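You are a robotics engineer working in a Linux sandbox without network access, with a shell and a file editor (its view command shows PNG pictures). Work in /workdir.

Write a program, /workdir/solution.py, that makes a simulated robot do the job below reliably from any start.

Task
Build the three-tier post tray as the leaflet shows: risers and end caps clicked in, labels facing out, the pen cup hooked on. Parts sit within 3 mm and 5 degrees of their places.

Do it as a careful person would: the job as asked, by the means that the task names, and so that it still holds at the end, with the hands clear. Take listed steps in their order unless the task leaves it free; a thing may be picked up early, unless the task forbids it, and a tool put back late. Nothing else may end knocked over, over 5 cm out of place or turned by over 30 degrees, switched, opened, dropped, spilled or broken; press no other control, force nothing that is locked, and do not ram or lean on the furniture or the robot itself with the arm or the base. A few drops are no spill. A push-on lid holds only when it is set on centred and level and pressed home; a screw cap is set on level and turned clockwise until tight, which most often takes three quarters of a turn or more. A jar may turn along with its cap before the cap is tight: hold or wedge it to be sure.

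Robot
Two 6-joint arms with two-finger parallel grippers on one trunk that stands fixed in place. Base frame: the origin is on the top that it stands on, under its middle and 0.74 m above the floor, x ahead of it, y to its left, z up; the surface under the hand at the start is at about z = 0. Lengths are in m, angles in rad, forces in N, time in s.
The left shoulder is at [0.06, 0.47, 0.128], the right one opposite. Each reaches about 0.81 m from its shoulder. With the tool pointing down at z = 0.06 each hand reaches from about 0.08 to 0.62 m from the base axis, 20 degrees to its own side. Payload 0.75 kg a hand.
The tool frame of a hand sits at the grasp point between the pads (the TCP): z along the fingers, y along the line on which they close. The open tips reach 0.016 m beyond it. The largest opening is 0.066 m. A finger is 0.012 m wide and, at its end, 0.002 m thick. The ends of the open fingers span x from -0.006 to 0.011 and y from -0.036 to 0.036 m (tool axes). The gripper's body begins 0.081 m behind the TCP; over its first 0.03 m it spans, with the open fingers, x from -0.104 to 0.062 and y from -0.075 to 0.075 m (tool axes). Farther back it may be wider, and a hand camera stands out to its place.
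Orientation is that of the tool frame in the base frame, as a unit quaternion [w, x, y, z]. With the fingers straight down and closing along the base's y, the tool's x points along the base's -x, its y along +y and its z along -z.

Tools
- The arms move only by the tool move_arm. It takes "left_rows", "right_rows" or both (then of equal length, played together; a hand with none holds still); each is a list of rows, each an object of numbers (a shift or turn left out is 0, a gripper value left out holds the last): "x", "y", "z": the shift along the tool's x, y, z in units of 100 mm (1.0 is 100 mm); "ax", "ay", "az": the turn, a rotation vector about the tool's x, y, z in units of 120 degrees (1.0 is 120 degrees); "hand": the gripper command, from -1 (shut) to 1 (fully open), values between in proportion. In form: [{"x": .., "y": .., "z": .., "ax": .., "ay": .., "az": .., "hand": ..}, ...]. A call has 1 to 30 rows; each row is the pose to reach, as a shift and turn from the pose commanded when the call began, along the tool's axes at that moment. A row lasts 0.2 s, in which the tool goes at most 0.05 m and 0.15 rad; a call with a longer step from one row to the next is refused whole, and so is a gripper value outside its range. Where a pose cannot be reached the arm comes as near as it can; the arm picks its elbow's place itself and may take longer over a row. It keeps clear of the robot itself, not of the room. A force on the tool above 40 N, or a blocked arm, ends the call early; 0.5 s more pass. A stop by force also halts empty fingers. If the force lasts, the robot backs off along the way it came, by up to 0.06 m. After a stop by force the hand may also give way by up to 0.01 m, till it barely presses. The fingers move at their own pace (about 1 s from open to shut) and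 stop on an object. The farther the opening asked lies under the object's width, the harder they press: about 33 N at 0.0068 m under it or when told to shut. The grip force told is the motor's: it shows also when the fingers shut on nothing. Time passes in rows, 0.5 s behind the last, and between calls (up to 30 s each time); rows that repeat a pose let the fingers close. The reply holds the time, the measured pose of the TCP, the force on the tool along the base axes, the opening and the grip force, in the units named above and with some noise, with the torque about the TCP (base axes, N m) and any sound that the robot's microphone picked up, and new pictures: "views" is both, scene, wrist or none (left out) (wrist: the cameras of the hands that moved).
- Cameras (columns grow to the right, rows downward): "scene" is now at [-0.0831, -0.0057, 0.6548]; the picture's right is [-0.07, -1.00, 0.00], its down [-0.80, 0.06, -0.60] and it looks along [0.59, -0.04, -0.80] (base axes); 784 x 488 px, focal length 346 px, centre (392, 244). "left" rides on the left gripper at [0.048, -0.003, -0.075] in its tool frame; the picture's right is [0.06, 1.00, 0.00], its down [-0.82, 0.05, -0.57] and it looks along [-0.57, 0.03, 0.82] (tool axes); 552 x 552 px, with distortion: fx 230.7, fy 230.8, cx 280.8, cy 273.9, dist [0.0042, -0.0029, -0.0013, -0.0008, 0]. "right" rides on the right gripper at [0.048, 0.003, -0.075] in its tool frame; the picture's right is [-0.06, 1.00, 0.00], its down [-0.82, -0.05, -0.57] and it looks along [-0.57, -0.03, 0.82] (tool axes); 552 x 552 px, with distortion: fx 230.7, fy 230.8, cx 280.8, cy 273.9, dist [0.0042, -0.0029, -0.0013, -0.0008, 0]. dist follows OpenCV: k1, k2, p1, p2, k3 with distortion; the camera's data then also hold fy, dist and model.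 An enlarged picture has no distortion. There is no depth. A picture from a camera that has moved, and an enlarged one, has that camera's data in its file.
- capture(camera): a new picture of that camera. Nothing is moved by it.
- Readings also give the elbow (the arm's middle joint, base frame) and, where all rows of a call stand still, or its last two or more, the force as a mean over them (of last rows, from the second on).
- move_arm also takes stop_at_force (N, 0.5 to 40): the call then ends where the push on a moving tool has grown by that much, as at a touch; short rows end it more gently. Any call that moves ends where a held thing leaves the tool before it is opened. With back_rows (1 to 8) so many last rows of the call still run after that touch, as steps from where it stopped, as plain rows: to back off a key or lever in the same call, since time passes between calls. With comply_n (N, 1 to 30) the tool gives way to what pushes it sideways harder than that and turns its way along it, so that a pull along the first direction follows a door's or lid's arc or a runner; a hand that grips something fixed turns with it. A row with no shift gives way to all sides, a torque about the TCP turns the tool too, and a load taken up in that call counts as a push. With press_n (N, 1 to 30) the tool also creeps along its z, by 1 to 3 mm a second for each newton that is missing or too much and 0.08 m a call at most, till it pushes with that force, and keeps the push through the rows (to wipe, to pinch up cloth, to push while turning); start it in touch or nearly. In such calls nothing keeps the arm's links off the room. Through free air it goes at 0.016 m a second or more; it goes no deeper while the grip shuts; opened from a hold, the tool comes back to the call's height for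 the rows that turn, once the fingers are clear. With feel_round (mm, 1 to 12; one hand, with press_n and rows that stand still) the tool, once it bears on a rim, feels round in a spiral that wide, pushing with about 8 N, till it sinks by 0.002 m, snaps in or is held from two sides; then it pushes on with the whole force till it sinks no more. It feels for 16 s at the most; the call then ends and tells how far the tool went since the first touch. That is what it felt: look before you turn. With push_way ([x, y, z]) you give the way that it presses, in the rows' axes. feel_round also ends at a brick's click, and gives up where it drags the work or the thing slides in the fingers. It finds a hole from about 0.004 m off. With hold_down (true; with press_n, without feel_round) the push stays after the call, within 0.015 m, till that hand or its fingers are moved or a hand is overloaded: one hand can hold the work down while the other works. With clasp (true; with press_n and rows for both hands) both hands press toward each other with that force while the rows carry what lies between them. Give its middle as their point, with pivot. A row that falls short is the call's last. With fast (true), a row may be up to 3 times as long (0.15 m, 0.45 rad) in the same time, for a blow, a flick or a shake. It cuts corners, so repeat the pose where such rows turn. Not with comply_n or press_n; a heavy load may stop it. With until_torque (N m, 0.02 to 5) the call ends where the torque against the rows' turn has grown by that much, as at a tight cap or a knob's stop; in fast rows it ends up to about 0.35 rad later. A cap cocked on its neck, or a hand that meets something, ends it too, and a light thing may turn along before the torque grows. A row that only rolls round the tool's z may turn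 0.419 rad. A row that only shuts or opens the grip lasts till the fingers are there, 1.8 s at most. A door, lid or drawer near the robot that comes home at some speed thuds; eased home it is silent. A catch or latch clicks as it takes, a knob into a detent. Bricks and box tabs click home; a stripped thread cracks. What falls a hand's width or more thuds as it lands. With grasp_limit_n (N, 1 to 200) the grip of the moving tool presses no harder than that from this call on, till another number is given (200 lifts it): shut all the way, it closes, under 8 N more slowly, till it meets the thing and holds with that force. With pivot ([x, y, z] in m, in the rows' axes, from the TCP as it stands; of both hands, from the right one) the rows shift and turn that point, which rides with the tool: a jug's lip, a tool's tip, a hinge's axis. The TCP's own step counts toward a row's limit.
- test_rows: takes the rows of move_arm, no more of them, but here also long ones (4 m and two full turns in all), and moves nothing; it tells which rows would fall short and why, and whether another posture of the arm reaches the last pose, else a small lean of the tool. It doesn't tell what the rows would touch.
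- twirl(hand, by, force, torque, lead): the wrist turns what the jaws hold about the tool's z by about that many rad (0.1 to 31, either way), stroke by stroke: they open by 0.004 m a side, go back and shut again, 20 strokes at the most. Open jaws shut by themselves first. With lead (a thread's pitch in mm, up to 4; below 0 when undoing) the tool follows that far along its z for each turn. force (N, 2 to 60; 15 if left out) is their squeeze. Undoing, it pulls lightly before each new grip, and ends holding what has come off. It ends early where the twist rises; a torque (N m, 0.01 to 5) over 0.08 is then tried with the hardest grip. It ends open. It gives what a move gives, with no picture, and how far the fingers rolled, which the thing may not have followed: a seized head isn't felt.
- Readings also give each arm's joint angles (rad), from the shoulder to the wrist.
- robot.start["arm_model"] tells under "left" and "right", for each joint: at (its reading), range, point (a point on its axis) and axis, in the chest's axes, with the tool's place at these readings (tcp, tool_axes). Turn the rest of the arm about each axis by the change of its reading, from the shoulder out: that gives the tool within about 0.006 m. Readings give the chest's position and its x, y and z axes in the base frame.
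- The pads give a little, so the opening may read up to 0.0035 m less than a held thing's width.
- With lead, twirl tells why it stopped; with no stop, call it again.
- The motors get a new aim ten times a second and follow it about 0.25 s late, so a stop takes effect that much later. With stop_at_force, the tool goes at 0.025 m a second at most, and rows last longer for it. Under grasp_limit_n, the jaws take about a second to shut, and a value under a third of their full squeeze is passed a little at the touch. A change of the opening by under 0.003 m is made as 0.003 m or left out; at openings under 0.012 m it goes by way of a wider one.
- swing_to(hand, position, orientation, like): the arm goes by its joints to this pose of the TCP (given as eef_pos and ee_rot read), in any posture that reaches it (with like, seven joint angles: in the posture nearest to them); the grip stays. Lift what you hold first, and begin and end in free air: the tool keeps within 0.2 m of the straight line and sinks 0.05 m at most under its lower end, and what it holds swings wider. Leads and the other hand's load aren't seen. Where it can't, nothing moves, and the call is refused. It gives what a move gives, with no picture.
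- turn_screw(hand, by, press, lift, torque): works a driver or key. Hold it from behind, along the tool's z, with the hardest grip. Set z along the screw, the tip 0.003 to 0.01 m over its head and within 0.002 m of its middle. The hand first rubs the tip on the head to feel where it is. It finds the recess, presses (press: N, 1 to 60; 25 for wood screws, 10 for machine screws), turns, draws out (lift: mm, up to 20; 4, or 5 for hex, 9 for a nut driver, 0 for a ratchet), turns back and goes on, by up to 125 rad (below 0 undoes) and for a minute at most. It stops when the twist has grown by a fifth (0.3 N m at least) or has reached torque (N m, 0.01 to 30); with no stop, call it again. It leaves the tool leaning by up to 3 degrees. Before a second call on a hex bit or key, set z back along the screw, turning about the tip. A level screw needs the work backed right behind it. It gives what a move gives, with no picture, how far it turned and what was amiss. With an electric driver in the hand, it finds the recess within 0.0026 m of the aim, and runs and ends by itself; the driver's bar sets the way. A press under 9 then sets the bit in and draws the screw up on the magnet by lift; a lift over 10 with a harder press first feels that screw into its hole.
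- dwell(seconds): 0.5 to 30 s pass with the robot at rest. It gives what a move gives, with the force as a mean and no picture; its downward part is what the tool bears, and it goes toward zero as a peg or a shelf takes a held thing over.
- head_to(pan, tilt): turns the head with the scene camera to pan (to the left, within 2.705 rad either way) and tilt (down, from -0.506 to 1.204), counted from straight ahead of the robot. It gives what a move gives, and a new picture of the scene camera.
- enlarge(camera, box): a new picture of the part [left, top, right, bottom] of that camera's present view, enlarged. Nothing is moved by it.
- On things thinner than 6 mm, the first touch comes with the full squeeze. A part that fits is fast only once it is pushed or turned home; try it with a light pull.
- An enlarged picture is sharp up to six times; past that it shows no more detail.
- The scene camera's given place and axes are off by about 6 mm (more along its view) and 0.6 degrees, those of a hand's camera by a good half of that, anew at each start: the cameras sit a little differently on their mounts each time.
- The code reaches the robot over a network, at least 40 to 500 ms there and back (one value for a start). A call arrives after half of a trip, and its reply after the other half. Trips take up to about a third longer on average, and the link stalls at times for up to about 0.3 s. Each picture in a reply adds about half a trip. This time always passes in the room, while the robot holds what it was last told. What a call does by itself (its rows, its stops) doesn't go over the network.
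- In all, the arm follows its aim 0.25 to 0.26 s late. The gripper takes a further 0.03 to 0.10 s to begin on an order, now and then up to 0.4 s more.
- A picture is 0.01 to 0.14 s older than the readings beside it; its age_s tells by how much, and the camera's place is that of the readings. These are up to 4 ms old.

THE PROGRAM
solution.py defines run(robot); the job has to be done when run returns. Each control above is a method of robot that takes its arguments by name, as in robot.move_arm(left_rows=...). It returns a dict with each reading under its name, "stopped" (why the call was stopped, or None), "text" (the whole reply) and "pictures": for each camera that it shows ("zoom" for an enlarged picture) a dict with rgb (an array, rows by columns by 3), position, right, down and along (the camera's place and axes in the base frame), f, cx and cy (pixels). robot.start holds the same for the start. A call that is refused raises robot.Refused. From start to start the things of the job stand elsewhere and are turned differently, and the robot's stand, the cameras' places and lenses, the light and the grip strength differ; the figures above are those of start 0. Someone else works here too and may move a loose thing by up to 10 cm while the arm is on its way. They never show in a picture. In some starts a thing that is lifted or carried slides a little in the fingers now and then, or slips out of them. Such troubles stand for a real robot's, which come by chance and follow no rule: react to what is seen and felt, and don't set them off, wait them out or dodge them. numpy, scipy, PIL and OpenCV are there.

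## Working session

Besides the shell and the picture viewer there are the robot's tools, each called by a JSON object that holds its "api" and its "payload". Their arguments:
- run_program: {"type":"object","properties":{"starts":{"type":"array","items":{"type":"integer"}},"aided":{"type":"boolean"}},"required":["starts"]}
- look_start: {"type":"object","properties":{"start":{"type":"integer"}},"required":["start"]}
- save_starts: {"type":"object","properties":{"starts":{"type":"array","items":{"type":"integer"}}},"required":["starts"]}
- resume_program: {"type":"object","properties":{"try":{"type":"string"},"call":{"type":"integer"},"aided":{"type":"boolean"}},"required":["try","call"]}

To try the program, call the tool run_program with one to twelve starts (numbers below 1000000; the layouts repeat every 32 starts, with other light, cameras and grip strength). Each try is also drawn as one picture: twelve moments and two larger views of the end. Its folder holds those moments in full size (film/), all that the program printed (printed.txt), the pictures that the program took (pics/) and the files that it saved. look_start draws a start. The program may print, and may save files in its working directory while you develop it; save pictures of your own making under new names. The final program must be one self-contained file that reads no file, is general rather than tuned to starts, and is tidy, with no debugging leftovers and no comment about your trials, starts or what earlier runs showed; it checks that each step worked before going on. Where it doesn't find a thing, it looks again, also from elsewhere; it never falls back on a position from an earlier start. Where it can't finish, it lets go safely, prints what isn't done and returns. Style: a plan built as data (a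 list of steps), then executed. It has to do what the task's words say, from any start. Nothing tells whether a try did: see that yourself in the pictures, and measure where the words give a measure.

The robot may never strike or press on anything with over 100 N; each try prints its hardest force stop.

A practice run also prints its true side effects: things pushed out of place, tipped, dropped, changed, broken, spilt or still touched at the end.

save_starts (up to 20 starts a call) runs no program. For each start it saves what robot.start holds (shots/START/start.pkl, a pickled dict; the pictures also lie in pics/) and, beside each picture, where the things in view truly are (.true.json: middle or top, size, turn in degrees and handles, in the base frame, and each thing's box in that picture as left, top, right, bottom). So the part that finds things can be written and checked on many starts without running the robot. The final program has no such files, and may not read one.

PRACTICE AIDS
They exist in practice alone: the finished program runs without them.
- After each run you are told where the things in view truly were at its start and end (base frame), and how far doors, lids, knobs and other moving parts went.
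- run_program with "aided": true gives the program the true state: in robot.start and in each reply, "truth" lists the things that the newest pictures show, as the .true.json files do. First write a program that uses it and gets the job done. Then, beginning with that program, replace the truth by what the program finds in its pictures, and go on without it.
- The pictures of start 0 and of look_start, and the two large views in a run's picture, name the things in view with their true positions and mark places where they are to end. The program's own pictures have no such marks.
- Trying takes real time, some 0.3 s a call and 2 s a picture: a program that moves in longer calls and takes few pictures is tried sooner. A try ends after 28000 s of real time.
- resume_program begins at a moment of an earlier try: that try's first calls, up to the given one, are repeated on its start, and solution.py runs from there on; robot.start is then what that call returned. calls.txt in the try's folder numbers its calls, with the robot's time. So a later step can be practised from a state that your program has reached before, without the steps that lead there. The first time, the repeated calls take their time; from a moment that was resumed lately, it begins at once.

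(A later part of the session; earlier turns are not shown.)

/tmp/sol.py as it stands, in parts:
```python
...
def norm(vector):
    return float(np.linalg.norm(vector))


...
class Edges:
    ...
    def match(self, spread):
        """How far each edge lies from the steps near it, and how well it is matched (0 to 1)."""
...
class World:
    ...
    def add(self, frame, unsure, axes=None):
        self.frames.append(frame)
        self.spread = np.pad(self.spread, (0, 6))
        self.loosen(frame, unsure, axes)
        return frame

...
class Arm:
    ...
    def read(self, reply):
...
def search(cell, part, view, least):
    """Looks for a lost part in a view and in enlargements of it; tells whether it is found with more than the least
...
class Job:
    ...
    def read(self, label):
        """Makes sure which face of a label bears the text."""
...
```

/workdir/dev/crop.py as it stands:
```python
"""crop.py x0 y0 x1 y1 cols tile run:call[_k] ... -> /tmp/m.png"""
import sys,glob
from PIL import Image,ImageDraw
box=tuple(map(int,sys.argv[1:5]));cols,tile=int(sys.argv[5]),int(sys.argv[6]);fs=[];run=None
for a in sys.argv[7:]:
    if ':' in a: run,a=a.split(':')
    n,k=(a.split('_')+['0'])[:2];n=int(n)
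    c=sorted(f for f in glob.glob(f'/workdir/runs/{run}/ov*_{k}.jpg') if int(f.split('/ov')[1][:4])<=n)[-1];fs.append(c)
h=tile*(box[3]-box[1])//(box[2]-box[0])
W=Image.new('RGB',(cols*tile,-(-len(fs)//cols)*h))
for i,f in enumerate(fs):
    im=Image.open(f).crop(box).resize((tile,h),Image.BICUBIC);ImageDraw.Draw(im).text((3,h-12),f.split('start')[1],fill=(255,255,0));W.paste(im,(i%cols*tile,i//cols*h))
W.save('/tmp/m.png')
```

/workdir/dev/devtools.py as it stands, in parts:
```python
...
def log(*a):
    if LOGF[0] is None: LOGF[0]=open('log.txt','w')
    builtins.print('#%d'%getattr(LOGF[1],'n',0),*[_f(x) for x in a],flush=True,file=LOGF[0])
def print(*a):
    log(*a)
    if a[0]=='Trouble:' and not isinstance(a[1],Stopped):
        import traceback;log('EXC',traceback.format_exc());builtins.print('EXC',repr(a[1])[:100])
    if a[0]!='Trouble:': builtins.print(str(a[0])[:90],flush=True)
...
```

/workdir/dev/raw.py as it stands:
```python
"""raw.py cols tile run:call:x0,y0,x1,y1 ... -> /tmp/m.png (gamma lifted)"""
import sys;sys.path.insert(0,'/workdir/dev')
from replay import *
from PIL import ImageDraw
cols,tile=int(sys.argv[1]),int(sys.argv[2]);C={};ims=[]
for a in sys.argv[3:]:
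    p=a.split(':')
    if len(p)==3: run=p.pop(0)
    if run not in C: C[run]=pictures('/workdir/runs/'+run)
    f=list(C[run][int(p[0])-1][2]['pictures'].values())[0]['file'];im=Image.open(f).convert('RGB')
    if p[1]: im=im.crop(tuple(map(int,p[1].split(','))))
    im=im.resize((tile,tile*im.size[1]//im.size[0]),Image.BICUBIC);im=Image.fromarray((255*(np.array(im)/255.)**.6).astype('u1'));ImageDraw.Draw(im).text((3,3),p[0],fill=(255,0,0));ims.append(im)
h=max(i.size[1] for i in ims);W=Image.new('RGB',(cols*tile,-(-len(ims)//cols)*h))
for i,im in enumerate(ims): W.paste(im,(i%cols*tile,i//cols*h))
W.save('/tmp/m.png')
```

```bash
cd /workdir && cat src/e_arm.py
```

```text
# ---------------------------------------------------------------- arms

LINKS = (((0, 0, 0), 2), ((0, 0, 0), 1), ((0.0596, 0, 0.3), 1), ((0, 0, 0.3), 2), ((0, 0, 0), 1), ((0, 0, 0), 2))
TOOL = shift(0, 0, 0.1997)
LOWEST = np.array([-2.0, -1.2, 0.25, -1.9, 0.3, -2.85])
HIGHEST = np.array([2.0, 1.17, 2.87, 1.9, 2.12, 2.85])
WIDEST = 0.066


def chain(foot, joints):
    """The frames of the six links."""
    frames = []
    for (offset, axis), angle in zip(LINKS, joints):
        link = spin(axis, angle)
        link[:3, 3] = offset
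        foot = foot @ link
        frames.append(foot)
    return frames


def jacobian(foot, joints):
    frames = chain(foot, joints)
    axes = np.array([frame[:3, axis] for frame, (_, axis) in zip(frames, LINKS)])
    levers = (frames[-1] @ TOOL)[:3, 3] - np.array([frame[:3, 3] for frame in frames])
    return np.vstack([np.cross(axes, levers).T, axes.T])


def solve(wrists):
    """Joint angles, elbow up, that give the last link these poses over the foot; not a number out of reach."""
    x, y, z = np.moveaxis(wrists[..., :3, 3], -1, 0)
    upper, fore, crook = math.hypot(0.0596, 0.3), 0.3, math.atan2(0.0596, 0.3)
    cosine = (x * x + y * y + z * z - upper ** 2 - fore ** 2) / (2 * upper * fore)
    bend, waist = np.arccos(np.where(np.abs(cosine) <= 1, cosine, np.nan)), np.arctan2(y, x)
    shoulder = np.arctan2(np.hypot(x, y), z) - np.arctan2(fore * np.sin(bend), upper + fore * cosine) - crook
    pitch = shoulder + bend + crook
    a, b, c, d = np.cos(waist), np.sin(waist), np.cos(pitch), np.sin(pitch)
    back = np.stack([a * c, b * c, -d, -b, a, 0 * a, a * d, b * d, c], -1).reshape(np.shape(x) + (3, 3))
    rest = back @ wrists[..., :3, :3]
    return np.stack([waist, shoulder, bend + crook, np.arctan2(rest[..., 1, 2], rest[..., 0, 2]),
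                     np.arccos(np.clip(rest[..., 2, 2], -1, 1)), np.arctan2(rest[..., 2, 1], -rest[..., 2, 0])], -1)


FINGER_LINES = np.array([[[-15.2, 3.45, -18.1], [-2.8, 0, 16.7]], [[-2.8, 0, 16.7], [5.2, 0, 16.7]],
                         [[5.95, 3.0, 19.1], [13.4, 16.5, -15.4]]]) * MM
FINGER_HULL = np.array([[5.2, 0, 16.7], [5.2, 2, 16.7], [-2.8, 0, 16.7], [-29, 6.5, -50], [-16, 6, -69], [24, 5, -44],
                        [26, 23, -43], [19, 26, -58], [17, 26, -69], [15, 18, -20]]) * MM
FINGER_CUTS = np.array([[-69, -17, 18, 6, 26], [-46, -28, 26, 5, 23], [-17, -15, 14, 2, 16], [16.5, -3, 5.2, 0, 2]]) * MM
FINGER_DOTS = np.array([(x, y, z) for z in np.array([16.5, 11, 6, 0, -6, -12, -18, -26, -35, -46, -58, -69]) * MM
                        for cut in [[np.interp(z, FINGER_CUTS[:, 0], column) for column in FINGER_CUTS.T[1:]]]
                        for x in np.linspace(*cut[:2], 3 if z > 0.008 else 5) for y in cut[2:]])
PALM_BOXES = np.array([[[-104, -28, -125], [62, 28, -81]], [[-30, -75, -115], [30, 75, -81]],
                       [[36, -24, -95], [64, 24, -64]]]) * MM
PALM_DOTS = np.vstack([lattice(low + 0.012, high - 0.012, 0.022) for low, high in PALM_BOXES])
LIMBS = ((0, (0, 0, -0.09), (0, 0, 0), 0.07), (1, (0, 0, 0), (0, 0, 0.29), 0.05), (2, (0, 0, 0), (0, 0, 0.15), 0.05),
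         (3, (0, 0, -0.12), (0, 0, 0), 0.045), (5, (0, 0, 0.03), (0, 0, 0.07), 0.05))
STIFFNESS = np.array([43.0, 200.0, 210.0, 15.0, 66.0, 10.0])
MASSES = ((1, (0.02, 0, 0.2), 0.8), (3, (0, 0, -0.12), 0.9), (5, (0, 0, 0.1), 1.0))
SAG = np.array([0.0, 0.0025, 0.0018, 0.021, 0.015, 0.0])
PLAY = np.array([0.0044, 0.004, 0.0042, 0.0026, 0.0023, 0.005])
PARKED = np.array([0.0, -0.6, 1.75, 0.0, 1.9, 0.0])
BASE_RADIUS, BASE_HEIGHT = 0.117, 0.09


def strain(joints):
    """How awkward a posture is."""
    margin = np.minimum(joints - LOWEST, HIGHEST - joints)
    return ((0.45 / (joints[..., 2] - 0.19)) ** 2 + (0.3 / joints[..., 4]) ** 2 + ((0.05 / margin) ** 2).sum(-1) +
            0.15 * joints[..., 3] ** 2 + 0.03 * joints[..., 5] ** 2)


def fingers(points, opening):
    return [points * (1, side, 1) + (0, side * opening / 2, 0) for side in (-1, 1)]


class Stopped(Exception):
    """A step went wrong and has to be begun anew."""


class Blocked(Stopped):
    """A step cannot be done the way it was begun."""


class Misheld(Blocked):
    """A part lies in the hand in a way that is not known."""


class Link:
    """The line to the robot. It hands each reply's readings to the arms and counts the clicks that are heard."""

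    def __init__(self, robot):
        self.robot, self.arms, self.clicks, self.moves = robot, [], 0, 0

    def call(self, name, **arguments):
        reply = getattr(self.robot, name)(**arguments)
        self.moves += name == "move_arm"
        self.clicks += any(word in str(reply.get("heard")) for word in ("snap", "click"))
        for arm in self.arms:
            if arm.side + "_eef_pos" in reply:
                arm.read(reply)
        return reply


class Arm:
    """One arm: its readings, where its links truly are, and its moves."""

    def __init__(self, link, world, side):
        self.link, self.world, self.side, robot = link, world, side, link.robot
        sign = 1 if side == "right" else -1
        self.signs = np.array([sign, 1, 1, sign, 1, sign])
        self.mount = shift(*np.add(robot.start["chest position"], (0.06, -sign * 0.47, 0)))
        self.joints, self.links, self.held, self.grasp, self.gripped = np.zeros(6), [], None, None, 0.0
        self.taken, self.releases, self.view = None, 0, None
        self.foot = frame = world.add(Frame(side + " foot", self.mount), doubt(1.5, 1.5, 0.1, 0.1))
        for (offset, axis), unsure in zip(LINKS, (0.015, 0.012, 0.012, 0.03, 0.03, 0.04)):
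            frame = Frame(side + " link", shift(*offset), frame)
            self.links.append(world.add(frame, np.eye(6)[3 + axis] * unsure, frame.world))
        self.hand = world.add(Frame(side + " hand", TOOL, frame), doubt(1.5, 1.5, 0.4, 0.4))
        self.read(robot.start)
        self.lens = inv(self.nominal(self.joints)) @ camera_pose(robot.start["pictures"][side])
        self.camera = world.add(Frame(side + " camera", self.lens, self.hand), np.zeros(6))
        self.aim, self.anchored, self.trim, self.stick = self.joints, False, np.zeros(6), np.zeros(6)
        self.denied, self.shunned = [], []

    def nominal(self, joints):
        return chain(self.mount, joints)[-1] @ TOOL

    @property
    def parked(self):
        return np.abs(self.joints - PARKED).max() < 0.1

    @property
    def holding(self):
        return self.opening > max(self.gripped - 0.004, 0.45 * self.gripped)

    @property
    def load(self):
        return self.held.kind.mass if self.held else 0.0

    @property
    def touching(self):
        """Whether something bears the hand up by more than the joints' friction could show."""
        return self.force[2] > 9

    @property
    def offsets(self):
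        """True joint angles less the readings."""
        angles = [math.atan2(link.local[(axis + 2) % 3, (axis + 1) % 3], link.local[(axis + 1) % 3, (axis + 1) % 3])
                  for link, (_, axis) in zip(self.links, LINKS)]
        return wrap(angles - self.joints)

    def read(self, reply):
        joints = np.delete(reply[self.side + "_joint angles"], 2) * self.signs
        w, x, y, z = reply[self.side + "_ee_rot"]
        tool = self.nominal(joints)
        miss = np.concatenate([reply[self.side + "_eef_pos"] - tool[:3, 3],
                               rotvec(Rotation.from_quat([x, y, z, w]).as_matrix() @ tool[:3, :3].T)])
        weight = np.repeat([5, 0.6], 3)
        rows = jacobian(self.mount, joints) * weight[:, None]
        joints = joints + np.linalg.solve(rows.T @ rows + np.eye(6), rows.T @ (miss * weight))
        travel = min(norm(joints - self.joints), 0.5)
        for link, (_, axis), change, slack in zip(self.links, LINKS, joints - self.joints, (1, 1, 1, 2, 2, 2)):
            link.local = link.local @ spin(axis, change)
            if travel > 0.002:
                self.world.loosen(link, np.eye(6)[3 + axis] * slack * (0.001 + 0.004 * travel ** 0.5), link.world)
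        self.joints, self.opening = joints, reply[self.side + "_opening"]
        self.force, self.squeeze = np.array(reply[self.side + "_force"]), reply[self.side + "_grip_force"]

    def solve(self, tools, spare=0.0):
        """The readings at which the hand truly has these poses; not a number out of the joints' range."""
        joints = solve(inv(self.foot.local) @ tools @ inv(self.hand.local)) - self.offsets
        return np.where(((joints > LOWEST - spare) & (joints < HIGHEST + spare)).all(-1, keepdims=True), joints, np.nan)

    def price(self, tools):
        """How awkward these poses of the hand are, and how near to those in which something has just gone wrong."""
        joints = self.solve(tools)
        return strain(joints) + sum(0.7 * np.exp(-(lengths(joints - bad) / 0.25) ** 2) for bad in self.shunned)

    def reach(self, tool):
        joints = self.solve(tool, 0.04)
        if np.isnan(joints).any():
            raise Stopped(f"the {self.side} arm cannot reach that far")
        return joints

    def balls(self, joints, opening):
        """The hand's true pose at these readings, and centres and radii of balls that fill the arm."""
        frames = chain(self.foot.local, joints + self.offsets)
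        tool = frames[-1] @ self.hand.local
        parts = [(apply(tool, np.vstack(fingers(FINGER_DOTS, opening))), 0.0), (apply(tool, PALM_DOTS), 0.018)]
        parts += [(apply(frames[link], np.linspace(a, b, 2 + int(norm(np.subtract(a, b)) / 0.04))), radius)
                  for link, a, b, radius in LIMBS[1:]]
        return tool, np.vstack([p for p, _ in parts]), np.concatenate([np.full(len(p), r) for p, r in parts])

    def leeway(self, joints, opening):
        """How far the hand is from where the robot does not take it: near the base, or where it has fallen short."""
        gaps = [0.3 * (norm(joints - aim) - 0.1) for aim in self.denied]
        if joints[2] > 1.9:
            tool = shift(*-self.mount[:2, 3]) @ self.nominal(self.balance(joints)[0])
            for dots, radius in ((np.vstack(fingers(FINGER_DOTS, opening)), 0), (PALM_DOTS, 0.011)):
                x, y, z = apply(tool, dots).T
                gaps.append(np.maximum(np.hypot(x, y) - BASE_RADIUS, z - BASE_HEIGHT).min() - radius)
        return min(gaps, default=1.0)

    def cover(self, view):
        """Marks the pixels that this arm may hide."""
        hand, own = self.hand.world, view.camera is self.camera
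        hulls = [apply(hand, hull) for hull in fingers(FINGER_HULL, self.opening)]
        if own:
            hulls.append(apply(hand, [[x, y, z] for x, z in ((-0.02, -0.069), (0, -0.085)) for y in (-0.2, 0.2)]))
        else:
            hulls += [apply(hand, lattice(low, high, 1)) for low, high in PALM_BOXES]
            ball = np.array([unit(way) for way in lattice((-1, -1, -1), (1, 1, 1), 1)])
            hulls += [np.vstack([apply(self.links[link].world, end + ball * radius) for end in (a, b)])
                      for link, a, b, radius in LIMBS]
            hulls.append(apply(self.foot.world, np.vstack([RING * 0.112 - (0, 0, z) for z in (0.128, 0.11)])))
        mask = np.zeros_like(view.covered)
        for hull in hulls:
            pixels, depth = view.pixels(hull)
            if own or depth.min() > 0.02:
                cv2.fillConvexPoly(mask, cv2.convexHull(np.rint(np.clip(pixels, -2e4, 2e4)).astype(np.int32)), 1)
        width = 2 * int(1 + view.f * (0.0065 if own else 0.004)) + 1
        view.covered |= cv2.dilate(mask, np.ones((width, width), np.uint8))

    def find_fingers(self, views):
        """The camera's place on the hand by the outline of the open fingers in some views, and how well that matched."""
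        view, points, tangents = views[0], [], []
        for side, lines in zip((-1, 1), fingers(FINGER_LINES, self.opening)):
            for (a, b), count in zip(lines, (14, 7, 14)):
                points.append(a + np.linspace(0.12, 0.88, count)[:, None] * (b - a))
                tangents.append(np.tile((b - a) * side, (count, 1)))
        points, tangents = np.vstack(points), np.vstack(tangents)

        def placed(change):
            return shift(*change[:3]) @ self.lens @ pose(rot(change[3:]))

        def pixels(change, places=points):
            local = apply(inv(placed(change)), places)
            return local[..., :2] / local[..., 2:] * view.f + view.centre

        change, grey = np.zeros(6), np.max([each.tones(0.7).mean(2) for each in views], axis=0)
        along = pixels(change, points + tangents * 0.001) - pixels(change)
        across = (along / np.linalg.norm(along, axis=1)[:, None])[:, ::-1] * (1, -1)
        for step, count in ((2, 6), (0.7, 3)):
            tries = lattice(*(np.full(3, k * count * step * MM) for k in (-1, 1)), step * MM * 1.001)
            at = pixels(change, points - tries[:, None])
            rise = view.sample(tone(grey), at + across * step * 2) - view.sample(tone(grey), at - across * step * 2)
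            change[:3] += tries[np.clip(rise, -1, 3).sum(1).argmax()]
        for width in (3, 2, 1.5):
            spots = np.arange(-width, width + 0.01, 0.1)[:, None]
            strip = pixels(change)[:, None] + across[:, None] * spots
            rise = view.sample(grey, strip + across[:, None] / 2) - view.sample(grey, strip - across[:, None] / 2)
            found, weight = strip[np.arange(len(strip)), rise.argmax(1)], np.clip(rise.max(1) / 15, 0, 1)
            change = least_squares(lambda x: np.concatenate([
                np.arcsinh(((pixels(x) - found) * across).sum(1) * weight / 0.3), x[:3] / 0.004, x[3:] / 0.005]),
                change, x_scale=0.001).x
        match = np.mean((np.abs(((pixels(change) - found) * across).sum(1)) < 0.6) & (weight > 0.5))
        return match, placed(change)

    def rows(self, aims):
        """Joint aims through the given ones, close enough to each other for one row each; closer with a load."""
        result, last = [], self.aim
        for aim in aims:
            ways = [self.nominal(joints) for joints in np.linspace(last, aim, 7)]
            steps = np.array([twist(inv(a) @ b) for a, b in zip(ways, ways[1:])])
            longest = max(lengths(steps[:, :3]).max() / 0.042, lengths(steps[:, 3:]).max() / 0.135)
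            result += list(np.linspace(last, aim, 2 + int(6 * longest * (1 + 2 * self.load)))[1:])
            last = aim
        return result

    def anchor(self):
        """Makes the commanded pose known again. Rows are given from it, and a stop changes it."""
        aim = self.balance(self.joints)[0]
        tool = self.nominal(aim)
        x, y, z, w = Rotation.from_matrix(tool[:3, :3]).as_quat()
        try:
            self.link.call("swing_to", hand=self.side, position=tool[:3, 3].tolist(), orientation=[w, x, y, z],
                           like=np.insert(self.joints * self.signs, 2, 0).tolist())
            self.aim, self.anchored = aim, True
        except self.link.robot.Refused:
            self.anchored = False

    def play(self, aims, opening=None):
        """Runs through joint aims."""
        while aims:
            if not self.anchored:
                self.anchor()
            aims, start, rows = self.rows(aims), inv(self.nominal(self.aim)), []
            now, aims = aims[:30], aims[30:]
            for aim in now:
                step = twist(start @ self.nominal(aim)) / np.repeat([0.1, 120 * DEG], 3)
                rows.append(dict(zip(("x", "y", "z", "ax", "ay", "az"), step.tolist())))
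                if opening is not None:
                    rows[-1]["hand"] = float(np.clip(2 * opening / WIDEST - 1, -1, 1))
            reply = self.link.call("move_arm", **{self.side + "_rows": rows})
            self.aim = now[-1]
            if reply["stopped"]:
                self.aim, self.anchored = self.joints, False
                raise Stopped(f"the {self.side} arm stopped: {reply['stopped']}")
            if "out of reach" in reply["text"]:
                if self.leeway(self.aim, self.opening) < 0.015 or norm(self.aim - self.joints) > 0.06:
                    self.denied.append(self.aim)
                self.aim, self.anchored = self.balance(self.joints)[0], False

    def balance(self, joints):
        """The aim that just bears the arm's weight at these readings, and how far past it each joint gives way."""
        frames, weights = chain(self.mount, joints), np.zeros(6)
        loads = list(MASSES)
        if self.held:
            loads.append((5, apply(TOOL @ self.held.local, self.held.shape.middle), 2 * self.load))
        for link, point, mass in loads:
            x, y, _ = apply(frames[link], point)
            for k, (frame, (_, axis)) in enumerate(zip(frames[:link + 1], LINKS)):
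                weights[k] += 9.81 * mass * ((x - frame[0, 3]) * frame[1, axis] - (y - frame[1, 3]) * frame[0, axis])
        return joints + self.trim - SAG * weights, PLAY + self.stick + 0.001 * np.abs(weights)

    def follow(self, path, opening=None, learn=0.4):
        """Runs through joint readings, aiming past each joint's play, and learns from where the arm comes to rest."""
        if not self.anchored:
            self.anchor()
        middle, play = self.balance(self.joints)
        aims, way = [], np.clip((self.aim - middle) / play, -1, 1)
        for last, joints in zip([self.joints, *path], path):
            way = np.where(np.abs(joints - last) > 0.0006, np.sign(joints - last), way * 0.3)
            middle, play = self.balance(joints)
            aims.append(middle + way * play)
        self.play(aims + aims[-1:], opening)
        miss = path[-1] - self.joints
        if learn and self.anchored and not self.touching:
            far = norm((jacobian(self.mount, self.joints) @ miss)[:3]) > 0.004
            self.trim = np.clip(self.trim + (0.75 if far else learn) * miss * (np.abs(way) > 0.5), -0.04, 0.04)
            self.stick = np.clip(self.stick + 0.1 * way * np.clip(miss, -0.006, 0.006), -0.0015, 0.003)

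    def line(self, tool, gap=0.012):
        """Joint readings along the straight way to a true pose of the hand."""
        start = self.hand.world
        count = 1 + int(norm(tool[:3, 3] - start[:3, 3]) / gap)
        return [self.reach(blend(start, tool, (k + 1) / count)) for k in range(count)]

    def move(self, tool, opening=None, learn=0.3, gap=0.012):
        self.follow(self.line(tool, gap), opening, learn)

    def grip(self, opening):
        if not self.anchored:
            self.anchor()
        self.play([self.aim] * 3, opening)

    def push(self, forces, point, joints=None):
        """Presses down at a point with one force after the other, from these readings."""
        joints = self.joints if joints is None else joints
        torques = jacobian(self.mount, joints).T @ np.concatenate([-UP, np.cross(point - self.hand.world[:3, 3], -UP)])
        middle, play = self.balance(joints)
        aims = [middle + torques * force / STIFFNESS + np.clip(torques * force / (STIFFNESS * play), -1, 1) * play
                for force in forces]
        self.play(aims + aims[-1:])

    def relax(self, opening=None):
        self.play([self.balance(self.joints)[0]] * 2, opening)
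```

```bash
cd /workdir && python3 - <<'E'
import re,glob,numpy as np
for d in sorted(glob.glob('runs/01[4-9]_*')+glob.glob('runs/020_*')):
    try: L=open(d+'/log.txt').read().split('\n')
    except: continue
    pos={};out=[];touched=set();last=''
    for l in L:
        g=re.search(r'== (?:fit|lay) (\w+ \w+)',l)
        if g: last=g.group(1)
        if '  grip' in l: touched.add(last)
        g=re.match(r'#(\d+) found (\w+ ?\w*) True \[([^\]]*)\]',l)
        if g:
            v=np.array([float(x) for x in g.group(3).split()]);n=g.group(2)
            if n in pos and n not in touched and np.linalg.norm(v[:2]-pos[n][:2])>15: out.append('#%s %s %.0fmm (on way to %s)'%(g.group(1),n,np.linalg.norm(v[:2]-pos[n][:2]),last))
            pos[n]=v
    if out: print(d[5:],'; '.join(out[:4]))
E
python3 dev/crop.py 0 0 784 488 2 700 020_start44:46 72 2>&1 | tail -1; grep -n "^#\(4[89]\|5[0-9]\|6[0-9]\|7[0-2]\) " runs/020_start44/log.txt | cut -c1-120 | head -20; sed -n '48,72p' runs/020_start44/calls.txt | cut -c1-60 | tr '\n' ';'
```

```text
018_start35 #56 black tray 67mm (on way to black tray)
020_start13 #1693 leaflet 28mm (on way to red label)
020_start22 #55 black tray 70mm (on way to black tray)
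020_start44 #81 pen cup 65mm (on way to black tray)
118:#48 == lay black tray left [0.0 78.5 22.0 0.0 180.0 0.0] 1.1124 [265.0 40.0 3.0 0.0 0.0 -25.0]
119:#50   look 136.898 0.7681 0.7681 [2.4 5.0 37.9 0.1 0.2 -0.0]
120:#52   look 123.5208 0.7461 0.7461 [-0.2 0.5 19.4 0.2 0.2 -0.1]
121:#56   look 118.3242 0.7797 0.7797 [0.4 -0.5 -0.3 -0.2 -0.2 0.1]
122:#57   grip 0.0032 33.1
123:#60   held 0.3 [[680.06, 0.74]] [-0.8 -3.6 0.3 -8.2 -0.1 -0.3]
124:#60   held 5 [[679.78, 0.74]] [-0.8 -3.6 0.5 -8.1 -0.1 -0.3]
125:#63   held 0.3 [[422.38, 0.67]] [0.8 -3.7 -0.1 -8.4 -0.4 -0.3]
126:#63   held 5 [[423.56, 0.68]] [1.8 -3.7 0.1 -8.5 -0.6 -0.3]
127:#68   laid [131.5, 0.68] [263.2 39.7 2.9 0.8 0.2 -24.9]
128:#71 confirm black tray 370.2602 0.8532
129:#71 found black tray True [263.4 39.3 2.8 0.3 -0.1 -24.6]
130:#72 confirm pen cup 174.2021 0.0344
131:#72 confirm pen cup 154.6121 0.1058
48 45.5 s capture;49 50.8 s move_arm;50 50.9 s capture;51 52.4 s move_arm;52 52.6 s capture;53 54.0 s move_arm;54 55.1 s move_arm;55 56.1 s move_arm;56 56.3 s capture;57 58.1 s move_arm;58 60.4 s move_arm;59 60.5 s capture;60 60.8 s enlarge;61 66.8 s move_arm;62 67.0 s capture;63 67.2 s enlarge;64 69.3 s move_arm;65 70.8 s move_arm;66 72.4 s move_arm;67 73.9 s move_arm;68 74.1 s capture;69 78.0 s move_arm;70 78.2 s capture;71 78.4 s enlarge;72 79.0 s enlarge;
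```

```bash
cd /workdir && python3 dev/raw.py 3 520 020_start44:48:100,50,600,400 50:0,50,552,450 60: 63: 68:0,50,552,450 70:100,50,600,400
```

```text
(no output)
```

View /tmp/m.png

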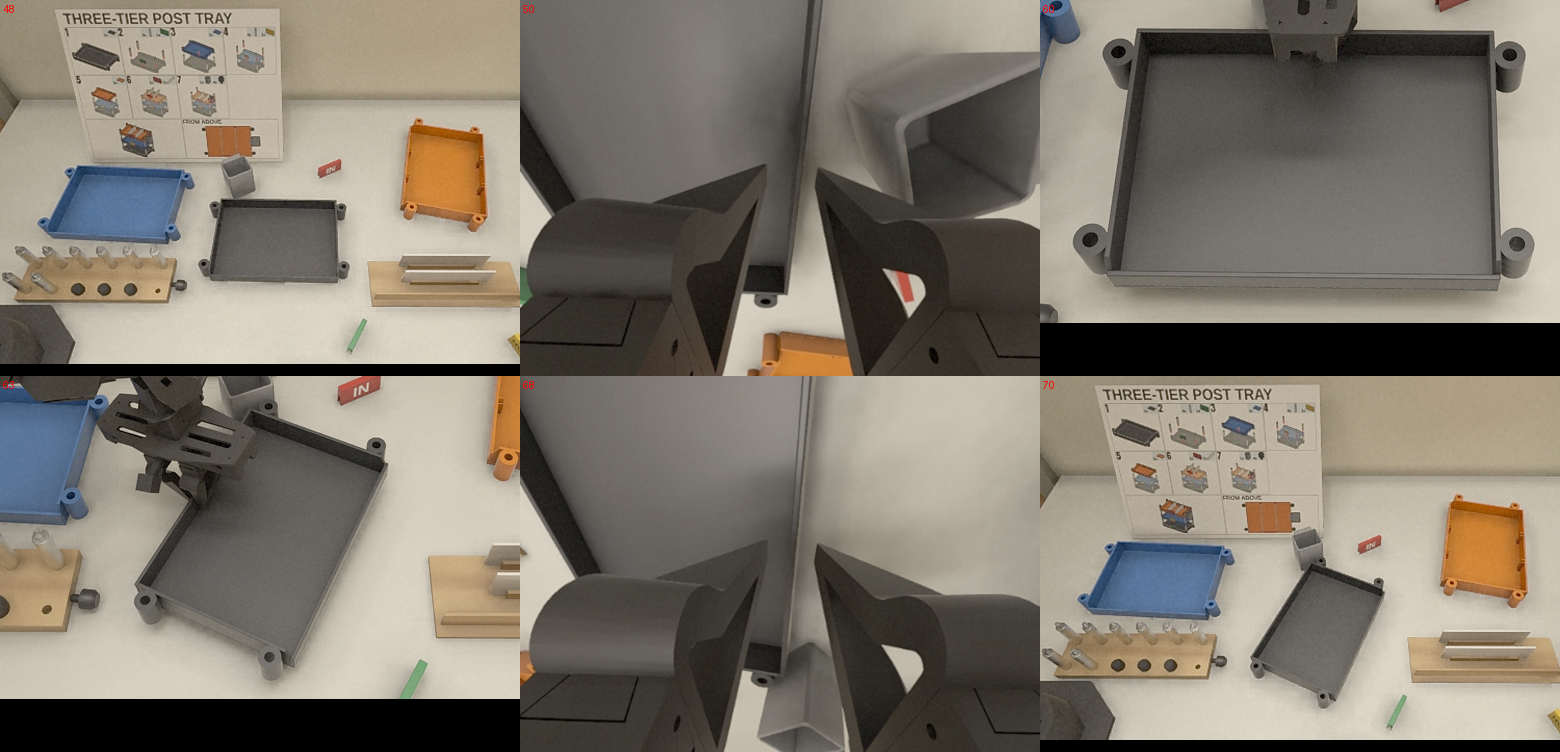

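```bash
cd /workdir && f(){ awk -v a=$2 -v b=$3 '{n=substr($1,2)+0; if(n>=a&&n<=b) print}' runs/$1/log.txt | grep -v "guess\|held 5" | cut -c1-135; }; f 020_start18 46 100; echo; f 020_start16 70 100; echo; f 020_start19 252 278;  f 020_start19 1147 1176; f 020_start18 385 400
```

```text
#46 site [-15.0 -15.0 0.0] 0.5557 0.042
#48 == lay black tray left [0.0 -78.5 22.0 0.0 180.0 0.0] 7.3092 [250.0 25.0 3.0 0.0 0.0 -25.0]
#50   look 65.8394 0.6051 0.6051 [-5.0 2.6 32.0 -0.3 -0.6 -0.4]
#53   look 69.1629 0.6378 0.6378 [-0.8 0.5 19.4 0.1 0.2 0.2]
#55   look 60.2247 0.6586 0.6586 [0.2 0.9 0.7 0.2 -0.0 0.2]
#56   grip 0.0034 25.0
#59   held 0.3 [[327.88, 0.56]] [-6.1 5.2 -13.6 23.1 0.9 -0.2]
#59 Trouble: no room for the hand where the black tray is to lie
#70 confirm black tray 394.8686 0.9252
#70 found black tray True [223.4 -21.8 3.8 -0.2 -0.2 -175.6]
#70 == lay black tray left [0.0 -78.5 22.0 -180.0 0.0 0.0] 7.3966 [250.0 25.0 3.0 0.0 0.0 -25.0]
#72   look 90.9755 0.7172 0.7172 [-5.4 -1.0 39.9 -0.4 -0.2 -0.6]
#74   look 94.1648 0.8024 0.8024 [1.1 0.5 17.1 0.1 0.0 0.5]
#76   look 99.7225 0.7071 0.7071 [0.1 0.7 -0.4 0.3 -0.0 -0.1]
#77   grip 0.0034 25.0
#80   held 0.3 [[319.36, 0.5]] [-12.1 -4.7 0.2 -21.0 3.6 0.9]
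#80 Trouble: no room for the hand where the black tray is to lie
#89 confirm black tray 391.9747 0.9224
#89 found black tray True [223.8 -22.6 3.8 -0.3 -0.2 -175.4]
#89 == lay black tray right [0.0 -78.5 22.0 -180.0 0.0 0.0] 7.5727 [250.0 25.0 3.0 0.0 0.0 -25.0]
#91   look 84.3644 0.6841 0.6841 [-1.8 -6.6 35.1 0.2 0.1 0.3]
#93   look 98.2023 0.8289 0.8289 [-1.6 0.7 17.8 -0.4 -0.1 0.2]
#97   look 93.0484 0.7468 0.7468 [2.2 -0.4 -0.4 0.4 0.1 -0.2]
#98   grip 0.0034 24.5

#70   laid [37.97, 0.27] [96.8 243.0 11.1 -122.3 32.8 -127.9]
#73 confirm end cap 4 70.6164 0.0433
#73 confirm end cap 4 71.4765 0.2069
#74 found end cap 4 True [78.8 248.8 10.9 32.4 110.9 107.1]
#74 == lay black tray right [0.0 -78.5 22.0 -180.0 0.0 0.0] 7.1188 [265.0 10.0 3.0 0.0 0.0 -15.0]
#76   look 66.4066 0.7596 0.7596 [-1.7 -4.9 36.7 -0.5 -0.1 0.3]
#78   look 93.4572 0.7713 0.7713 [1.7 0.5 17.1 -0.1 0.2 -0.2]
#80   look 87.5889 0.8075 0.8075 [0.2 -0.7 0.6 0.1 0.2 0.3]
#81   grip 0.0033 32.7
#84   held 0.3 [[382.56, 0.55]] [1.4 -2.8 -5.2 -13.3 0.9 0.2]
#85    t=120 stopped in row 4 (right hand): the held thing left the tool; the commanded pose is now the measured one
#85 Trouble: the right arm stopped: stopped in row 4 (right hand): the held thing left the tool; the commanded pose is now the measured
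#85 dropped black tray 0.0
#91 confirm black tray 523.6554 0.4714
#91 confirm black tray 534.0623 0.7648
#91 found black tray True [348.9 -57.2 3.1 -0.3 -0.1 -83.7]
#91 == lay black tray right [0.0 -78.5 22.0 0.0 180.0 0.0] 7.2943 [265.0 10.0 3.0 0.0 0.0 -15.0]
#93   look 89.5047 0.8105 0.8105 [1.4 -2.2 36.9 1.3 1.3 0.1]
#96   look 91.0833 0.806 0.806 [-0.7 -0.6 18.4 -0.0 0.1 -0.1]
#99   look 94.3497 0.8102 0.8102 [-0.2 0.4 0.5 -0.0 -0.0 0.1]
#100   grip 0.0033 33.0

#252   seated 39.9139 0.666 [0.1 1.4 -0.2 0.1 1.5 -0.1]
#252 #### step green label True
#252 == fit blue tray left [0.0 78.5 22.0 0.0 180.0 0.0] 0.023 0.9395
#254   look 100.8185 0.485 0.485 [-3.9 -4.3 33.1 -0.5 0.4 -0.3]
#256   look 135.4029 0.4348 0.4348 [-0.2 0.8 17.3 0.1 -0.3 0.3]
#258   look 127.3784 0.4729 0.4729 [0.4 -0.6 0.2 0.2 -0.2 0.2]
#259   grip 0.003 26.6
#260    t=352 stopped in row 5 (left hand): the held thing left the tool; the commanded pose is now the measured one
#260 Trouble: the left arm stopped: stopped in row 5 (left hand): the held thing left the tool; the commanded pose is now the measured 
#260 dropped blue tray 0.0
#266 confirm blue tray 567.0299 0.7767
#266 found blue tray True [409.6 335.9 -1.1 -0.1 0.2 -83.4]
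#266 == fit blue tray left [0.0 78.5 22.0 -180.0 0.0 0.0] 0.023 1.2079
#268   look 104.8073 0.4976 0.4976 [-1.5 3.0 30.7 0.4 -0.0 -0.8]
#270   look 81.2595 0.6333 0.6333 [0.9 -0.1 16.7 0.4 0.3 -0.2]
#272   look 80.4149 0.6114 0.6114 [1.2 -0.7 -0.8 0.2 0.1 0.2]
#273   grip 0.0031 26.6
#276   held 0.3 [[619.58, 0.7]] [-0.3 1.4 0.0 1.3 0.3 0.8]
#1147 confirm yellow label 102.1821 0.7076
#1147 found yellow label True [101.9 -198.3 0.2 -0.6 -0.3 75.0]
#1147 == fit orange tray right [0.0 -78.5 22.0 0.0 180.0 0.0] 0.023 1.4724
#1149   look 126.1174 0.5914 0.5914 [3.7 -3.0 35.4 0.1 -0.0 0.6]
#1152   look 103.3966 0.5825 0.5825 [1.3 1.5 19.7 0.1 0.0 -0.3]
#1156   look 113.6006 0.6063 0.6063 [0.7 1.8 -0.1 0.0 0.2 0.0]
#1157   grip 0.0031 27.0
#1158    t=1454 stopped in row 6 (right hand): the held thing left the tool; the commanded pose is now the measured one
#1158 Trouble: the right arm stopped: stopped in row 6 (right hand): the held thing left the tool; the commanded pose is now the measur
#1158 dropped orange tray 0.0
#1164 confirm orange tray 485.6086 0.8434
#1164 found orange tray True [510.6 -249.3 0.1 -0.1 -0.0 16.0]
#1164 == fit orange tray right [0.0 -78.5 22.0 0.0 168.5 0.0] 0.023 1.8064
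#1166   look 75.6885 0.5836 0.5836 [12.7 5.6 38.2 0.1 0.1 -0.2]
#1170   look 104.6926 0.6151 0.6151 [2.4 1.5 16.3 -0.3 -0.2 -0.1]
#1172   look 117.876 0.5563 0.5563 [-0.0 0.5 0.7 0.1 0.2 0.0]
#1173   grip 0.0031 26.9
#1176   held 0.3 [[515.65, 0.76]] [0.1 -0.1 0.2 1.1 0.5 -0.1]
#385   held 0.3 [[26.0, 0.48], [64.33, 0.7]] [-1.3 0.1 -0.6 0.4 1.9 -0.2]
#385   seat [0.8 -0.9 0.0]
#385   down [0.8 -0.9 0.0] [-0.8 1.1 10.4]
#386   pushed [-0.3 0.3 -2.9] [0.6 0.1 18.4]
#390   after [28.16, 0.59] [1.1 -0.9 0.2]
#397    t=584 stopped in row 1 (left hand): the held thing left the tool; the commanded pose is now the measured one
#397 Trouble: the left arm stopped: stopped in row 1 (left hand): the held thing left the tool; the commanded pose is now the measured 
```

```bash
cd /workdir && f(){ awk -v a=$2 -v b=$3 '{n=substr($1,2)+0; if(n>=a&&n<=b) print}' runs/$1/log.txt | grep -v "guess\|held 5" | cut -c1-125; }; f 020_start13 1027 1126
```

```text
#1027 Trouble: the end cap 1 does not go in
#1036 confirm end cap 1 24.1308 0.3014
#1036 found end cap 1 True [189.3 432.9 16.6 0.3 -0.1 -0.3]
#1036 == fit end cap 1 left [6.8 0.0 22.1 -0.0 -157.1 -0.0] 0.03 7.5736
#1038   look 23.8 0.4913 0.5301 [-13.9 -4.4 31.6 -0.2 0.8 0.1]
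#1040   look 27.0 0.4141 0.5846 [-8.5 -0.1 17.1 -0.1 -0.0 0.1]
#1041    t=1421 left hand out of reach, approached as far as the arm can: row 1 (row 1: the arm would meet the robot's body; 
#1043    t=1423 left hand out of reach, approached as far as the arm can: row 1 (row 1: the arm would meet the robot's body; 
#1045    t=1424 left hand out of reach, approached as far as the arm can: row 1 (row 1: the arm would meet the robot's body; 
#1046   look 28.8 0.3798 0.6244 [-4.5 1.7 10.7 -0.1 0.3 -0.4]
#1050   grip 0.0211 23.1
#1053   held 0.3 [[87.4, 0.19]] [0.3 -0.2 -1.1 -0.1 -0.7 -0.0]
#1056   held 0.3 [[86.63, 0.19], [156.78, 0.78]] [0.4 -0.3 -1.4 -0.1 -0.7 -0.1]
#1056   seat [-2.7 -8.0 21.0]
#1060   held 0.3 [[85.23, 0.15], [182.76, 0.74]] [0.3 -0.3 -1.6 -0.1 -0.5 -0.0]
#1060   seat [-0.8 -0.8 18.1]
#1062   pinpoint [[[65.99, 7.79], [108.73, 85.09]], [[42.74, 9.64], [213.25, 139.57]]] [-0.9 -1.0 18.3]
#1064   lined [0.0 0.0] [-0.1 0.4 12.6]
#1065   down [0.6 0.2 8.9] [1.8 -6.8 1.5]
#1066   down [0.7 -0.5 4.1] [1.8 -3.3 3.3]
#1066   down [0.7 -0.5 4.1] [1.8 -3.3 3.3]
#1069   held 0.3 [[85.53, 0.19], [215.54, 0.66]] [0.5 -0.4 -1.8 -0.0 -0.6 -0.0]
#1069   seat [0.8 -0.1 4.2]
#1069   down [0.8 -0.1 4.2] [2.9 -2.3 8.4]
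#1070   pushed [1.9 3.5 1.5] [-2.9 -0.1 25.0]
#1074   after [27.2, 0.34] [0.9 2.4 1.8]
#1083   press 6 [1.2 1.4 -1.7 -0.6 0.0 0.1] [-0.3 -1.0 12.5] 0.0
#1084   press 12 [1.8 1.7 -1.2 -0.6 0.3 0.1] [-0.5 3.1 15.9] 0.0
#1085   press 18 [2.9 3.4 -1.1 -1.1 0.6 0.2] [-0.2 3.3 24.9] 0.0
#1086   press 24 [3.1 3.7 -1.0 -1.2 0.7 0.2] [-1.1 1.2 30.4] 0.0
#1087   press 30 [4.1 5.1 -1.1 -1.6 0.9 0.2] [-2.1 2.1 37.5] 0.0
#1097   press 6 [1.2 1.9 -1.3 -0.6 -0.2 -0.1] [0.2 0.7 10.7] 0.0
#1098   press 12 [2.1 2.8 -1.3 -0.9 0.1 0.0] [0.5 1.1 18.4] 0.0
#1099   press 18 [3.2 2.8 -1.1 -0.8 0.5 0.0] [-1.6 5.5 22.9] 0.0
#1100   press 24 [3.8 3.6 -1.0 -1.0 0.6 -0.0] [-0.3 1.1 29.6] 0.0
#1101   press 30 [4.7 5.5 -0.7 -1.6 1.0 0.5] [-0.3 2.0 35.5] 0.0
#1102   press 36 [22.7 20.7 39.5 -1.0 7.8 -1.2] [4.8 -2.0 0.3] 0.0
#1107 confirm black tray 974.8061 0.1099
#1107 confirm black tray 978.9601 0.7069
#1107 found black tray True [251.7 48.4 3.3 0.8 -0.4 -31.6]
#1108 confirm end cap 1 61.513 0.0602
#1114 found end cap 1 True [153.5 32.8 191.0 52.8 -91.4 -90.0]
#1114 == fit end cap 1 left [-11.6 0.0 11.9 0.0 117.0 0.0] 0.04 5.6202
#1116   look 42.2867 0.3169 0.3169 [-16.8 -0.2 30.8 0.5 -0.6 -0.2]
#1118   look 50.9356 0.2681 0.2681 [-8.0 1.7 16.0 -0.3 -0.1 0.1]
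#1120   look 58.8328 0.2539 0.2539 [-0.2 0.3 -0.1 -0.2 -0.3 -0.0]
#1121   grip 0.0228 23.1
#1124   held 0.3 [[189.64, 0.22]] [-0.8 -1.3 0.8 0.1 -0.0 -0.2]
#1125    t=1554 heard: thud, thud, thud, thud
#1125 Trouble: the end cap 1 has slipped out
#1125 dropped end cap 1 0.0
```

```bash
cd /workdir && grep "  press" runs/01[5-9]_*/log.txt runs/020_*/log.txt | grep -v 020_start13 | sed 's/runs\///; s/log.txt://' | cut -c1-110 | head -50
```

```text
015_start1/#115   press 6 [-2.1 0.8 -2.9 -0.1 -0.6 -0.2] [0.6 2.6 14.3] 0.0088
015_start1/#116   press 12 [-1.7 0.4 -2.7 0.0 -0.5 -0.3] [-0.9 -1.5 19.7] 0.0088
015_start1/#117   press 18 [-1.0 1.5 -2.0 -0.0 -0.2 -0.4] [3.5 4.1 27.5] 0.0088
015_start1/#213   press 6 [1.4 0.0 -0.5 -0.1 0.2 -0.1] [-0.3 1.5 11.5] 0.0087
015_start1/#214   press 12 [1.3 -0.2 -0.4 0.0 0.2 -0.1] [0.6 -1.1 20.0] 0.0087
015_start1/#215   press 18 [1.4 0.3 0.5 0.0 0.5 -0.2] [-0.6 1.8 23.8] 0.0087
015_start1/#372   press 6 [-1.0 -0.7 -0.6 -0.0 -0.2 0.2] [1.1 -2.3 15.6] 0.0083
015_start1/#373   press 12 [-0.1 -0.7 0.7 -0.0 0.0 0.2] [1.1 -1.1 20.7] 0.0083
015_start16/#248   press 6 [6.4 -0.2 13.8 -0.2 1.9 -0.0] [0.8 0.5 1.9] 0.0088
015_start16/#249   press 12 [10.1 0.2 23.3 -0.3 3.1 -0.0] [0.4 1.1 2.3] 0.0088
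015_start16/#250   press 18 [15.9 1.5 34.5 -0.8 5.1 0.1] [-1.2 -0.9 1.1] 0.0088
015_start16/#251   press 24 [21.2 2.8 42.2 -1.1 6.4 0.1] [0.9 1.0 2.1] 0.0088
015_start16/#252   press 30 [28.8 4.0 54.5 -1.5 8.8 0.2] [-1.8 -3.3 1.3] 0.0088
015_start16/#263   press 6 [5.9 0.8 9.6 -0.1 1.8 -0.1] [0.1 0.7 3.1] 0.0078
015_start16/#264   press 12 [10.1 0.4 18.3 0.1 3.0 -0.1] [0.5 0.0 1.5] 0.0078
015_start16/#265   press 18 [17.7 1.2 29.7 -0.0 5.1 -0.1] [-1.3 -0.5 1.6] 0.0078
015_start16/#266   press 24 [22.6 0.7 38.8 0.2 6.5 -0.1] [0.9 0.9 2.5] 0.0078
015_start16/#267   press 30 [27.4 1.5 48.3 0.0 8.1 -0.0] [0.6 0.7 2.6] 0.0078
015_start16/#396   press 6 [5.2 -0.0 10.4 -0.0 1.5 0.1] [0.1 1.2 1.8] 0.0085
015_start16/#397   press 12 [9.6 -0.4 20.1 0.2 2.8 0.1] [0.1 0.0 2.2] 0.0085
015_start16/#398   press 18 [13.6 0.2 29.5 0.1 4.4 0.2] [-0.1 -0.5 1.9] 0.0085
015_start16/#399   press 24 [20.3 0.7 39.4 0.0 6.2 0.2] [1.6 1.6 2.0] 0.0085
015_start16/#400   press 30 [25.4 -0.1 46.9 0.1 7.8 0.3] [1.1 0.6 6.2] 0.0083
015_start16/#414   press 6 [4.1 -0.3 11.8 0.0 1.4 0.2] [0.4 0.8 2.3] 0.0083
015_start16/#415   press 12 [9.0 -0.0 21.2 0.0 2.9 0.3] [0.4 0.5 2.6] 0.0083
015_start16/#416   press 18 [13.7 0.2 31.0 0.1 4.5 0.3] [-1.6 -2.1 0.8] 0.0083
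015_start16/#417   press 24 [18.2 0.6 39.0 0.0 6.1 0.4] [0.6 0.1 1.5] 0.0083
015_start16/#418   press 30 [22.6 1.3 46.9 -0.1 7.6 0.5] [0.7 0.8 3.6] 0.0083
015_start18/#383   press 6 [-0.3 -0.2 -2.1 0.4 -0.2 -0.1] [0.0 3.0 15.4] 0.0084
015_start18/#384   press 12 [0.2 -0.1 -2.0 0.3 -0.0 -0.1] [-0.5 -1.1 20.2] 0.0084
015_start18/#385   press 18 [0.1 0.2 -1.1 0.3 0.1 -0.1] [-1.4 -2.7 25.4] 0.0084
015_start2/#336   press 6 [-0.6 0.8 -1.2 -0.1 -0.1 0.0] [0.7 -2.5 14.8] 0.009
015_start2/#337   press 12 [0.7 0.6 -0.3 -0.1 0.1 0.0] [-0.9 -1.5 20.3] 0.009
015_start4/#102   press 6 [-1.9 -0.3 -0.2 -0.0 0.2 0.1] [0.5 0.1 11.0] 0.0089
015_start4/#103   press 12 [-1.0 -0.3 -0.1 -0.0 0.2 -0.0] [3.3 4.5 20.8] 0.0089
015_start4/#104   press 18 [-1.4 -0.7 0.8 -0.1 0.1 0.0] [-2.7 -4.0 22.2] 0.0089
015_start4/#198   press 6 [-0.1 0.1 0.6 0.1 0.3 0.1] [0.0 -1.6 9.0] 0.0082
015_start4/#199   press 12 [-0.2 0.2 0.7 0.1 0.3 0.1] [-0.5 0.0 16.7] 0.0082
015_start4/#200   press 18 [-0.2 0.2 0.8 0.1 0.3 0.1] [0.1 -0.7 22.8] 0.0084
015_start4/#201   press 24 [-0.4 -0.4 1.7 0.2 0.3 0.1] [-0.1 -5.2 29.7] 0.0082
015_start4/#311   press 6 [-1.0 0.4 -1.0 -0.1 -0.1 0.0] [-2.5 -4.2 13.3] 0.0087
015_start4/#312   press 12 [-1.0 0.5 -0.9 -0.2 -0.1 0.0] [-1.2 -1.5 20.2] 0.0087
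015_start4/#313   press 18 [0.1 0.7 -0.2 -0.2 0.2 0.1] [-0.9 -2.8 27.7] 0.0087
015_start4/#401   press 6 [1.2 1.3 -0.2 -0.1 0.1 -0.1] [0.5 -2.3 14.3] 0.0093
015_start4/#402   press 12 [1.7 1.1 0.7 -0.1 0.3 -0.1] [-0.9 -0.8 20.5] 0.0093
015_start9/#178   press 6 [0.4 0.9 -0.2 0.3 0.2 -0.1] [0.4 1.3 11.4] 0.009
015_start9/#179   press 12 [0.3 0.8 -0.3 0.3 0.1 -0.4] [1.2 -1.1 18.7] 0.009
015_start9/#180   press 18 [0.6 0.6 0.8 0.4 0.2 -0.4] [1.2 -1.8 25.0] 0.0093
015_start9/#229   press 6 [-1.1 0.4 -3.0 0.2 -0.5 -0.0] [0.3 -2.2 15.0] 0.009
015_start9/#230   press 12 [0.2 0.8 -3.0 0.3 -0.4 -0.2] [-0.2 -1.1 19.9] 0.009
```

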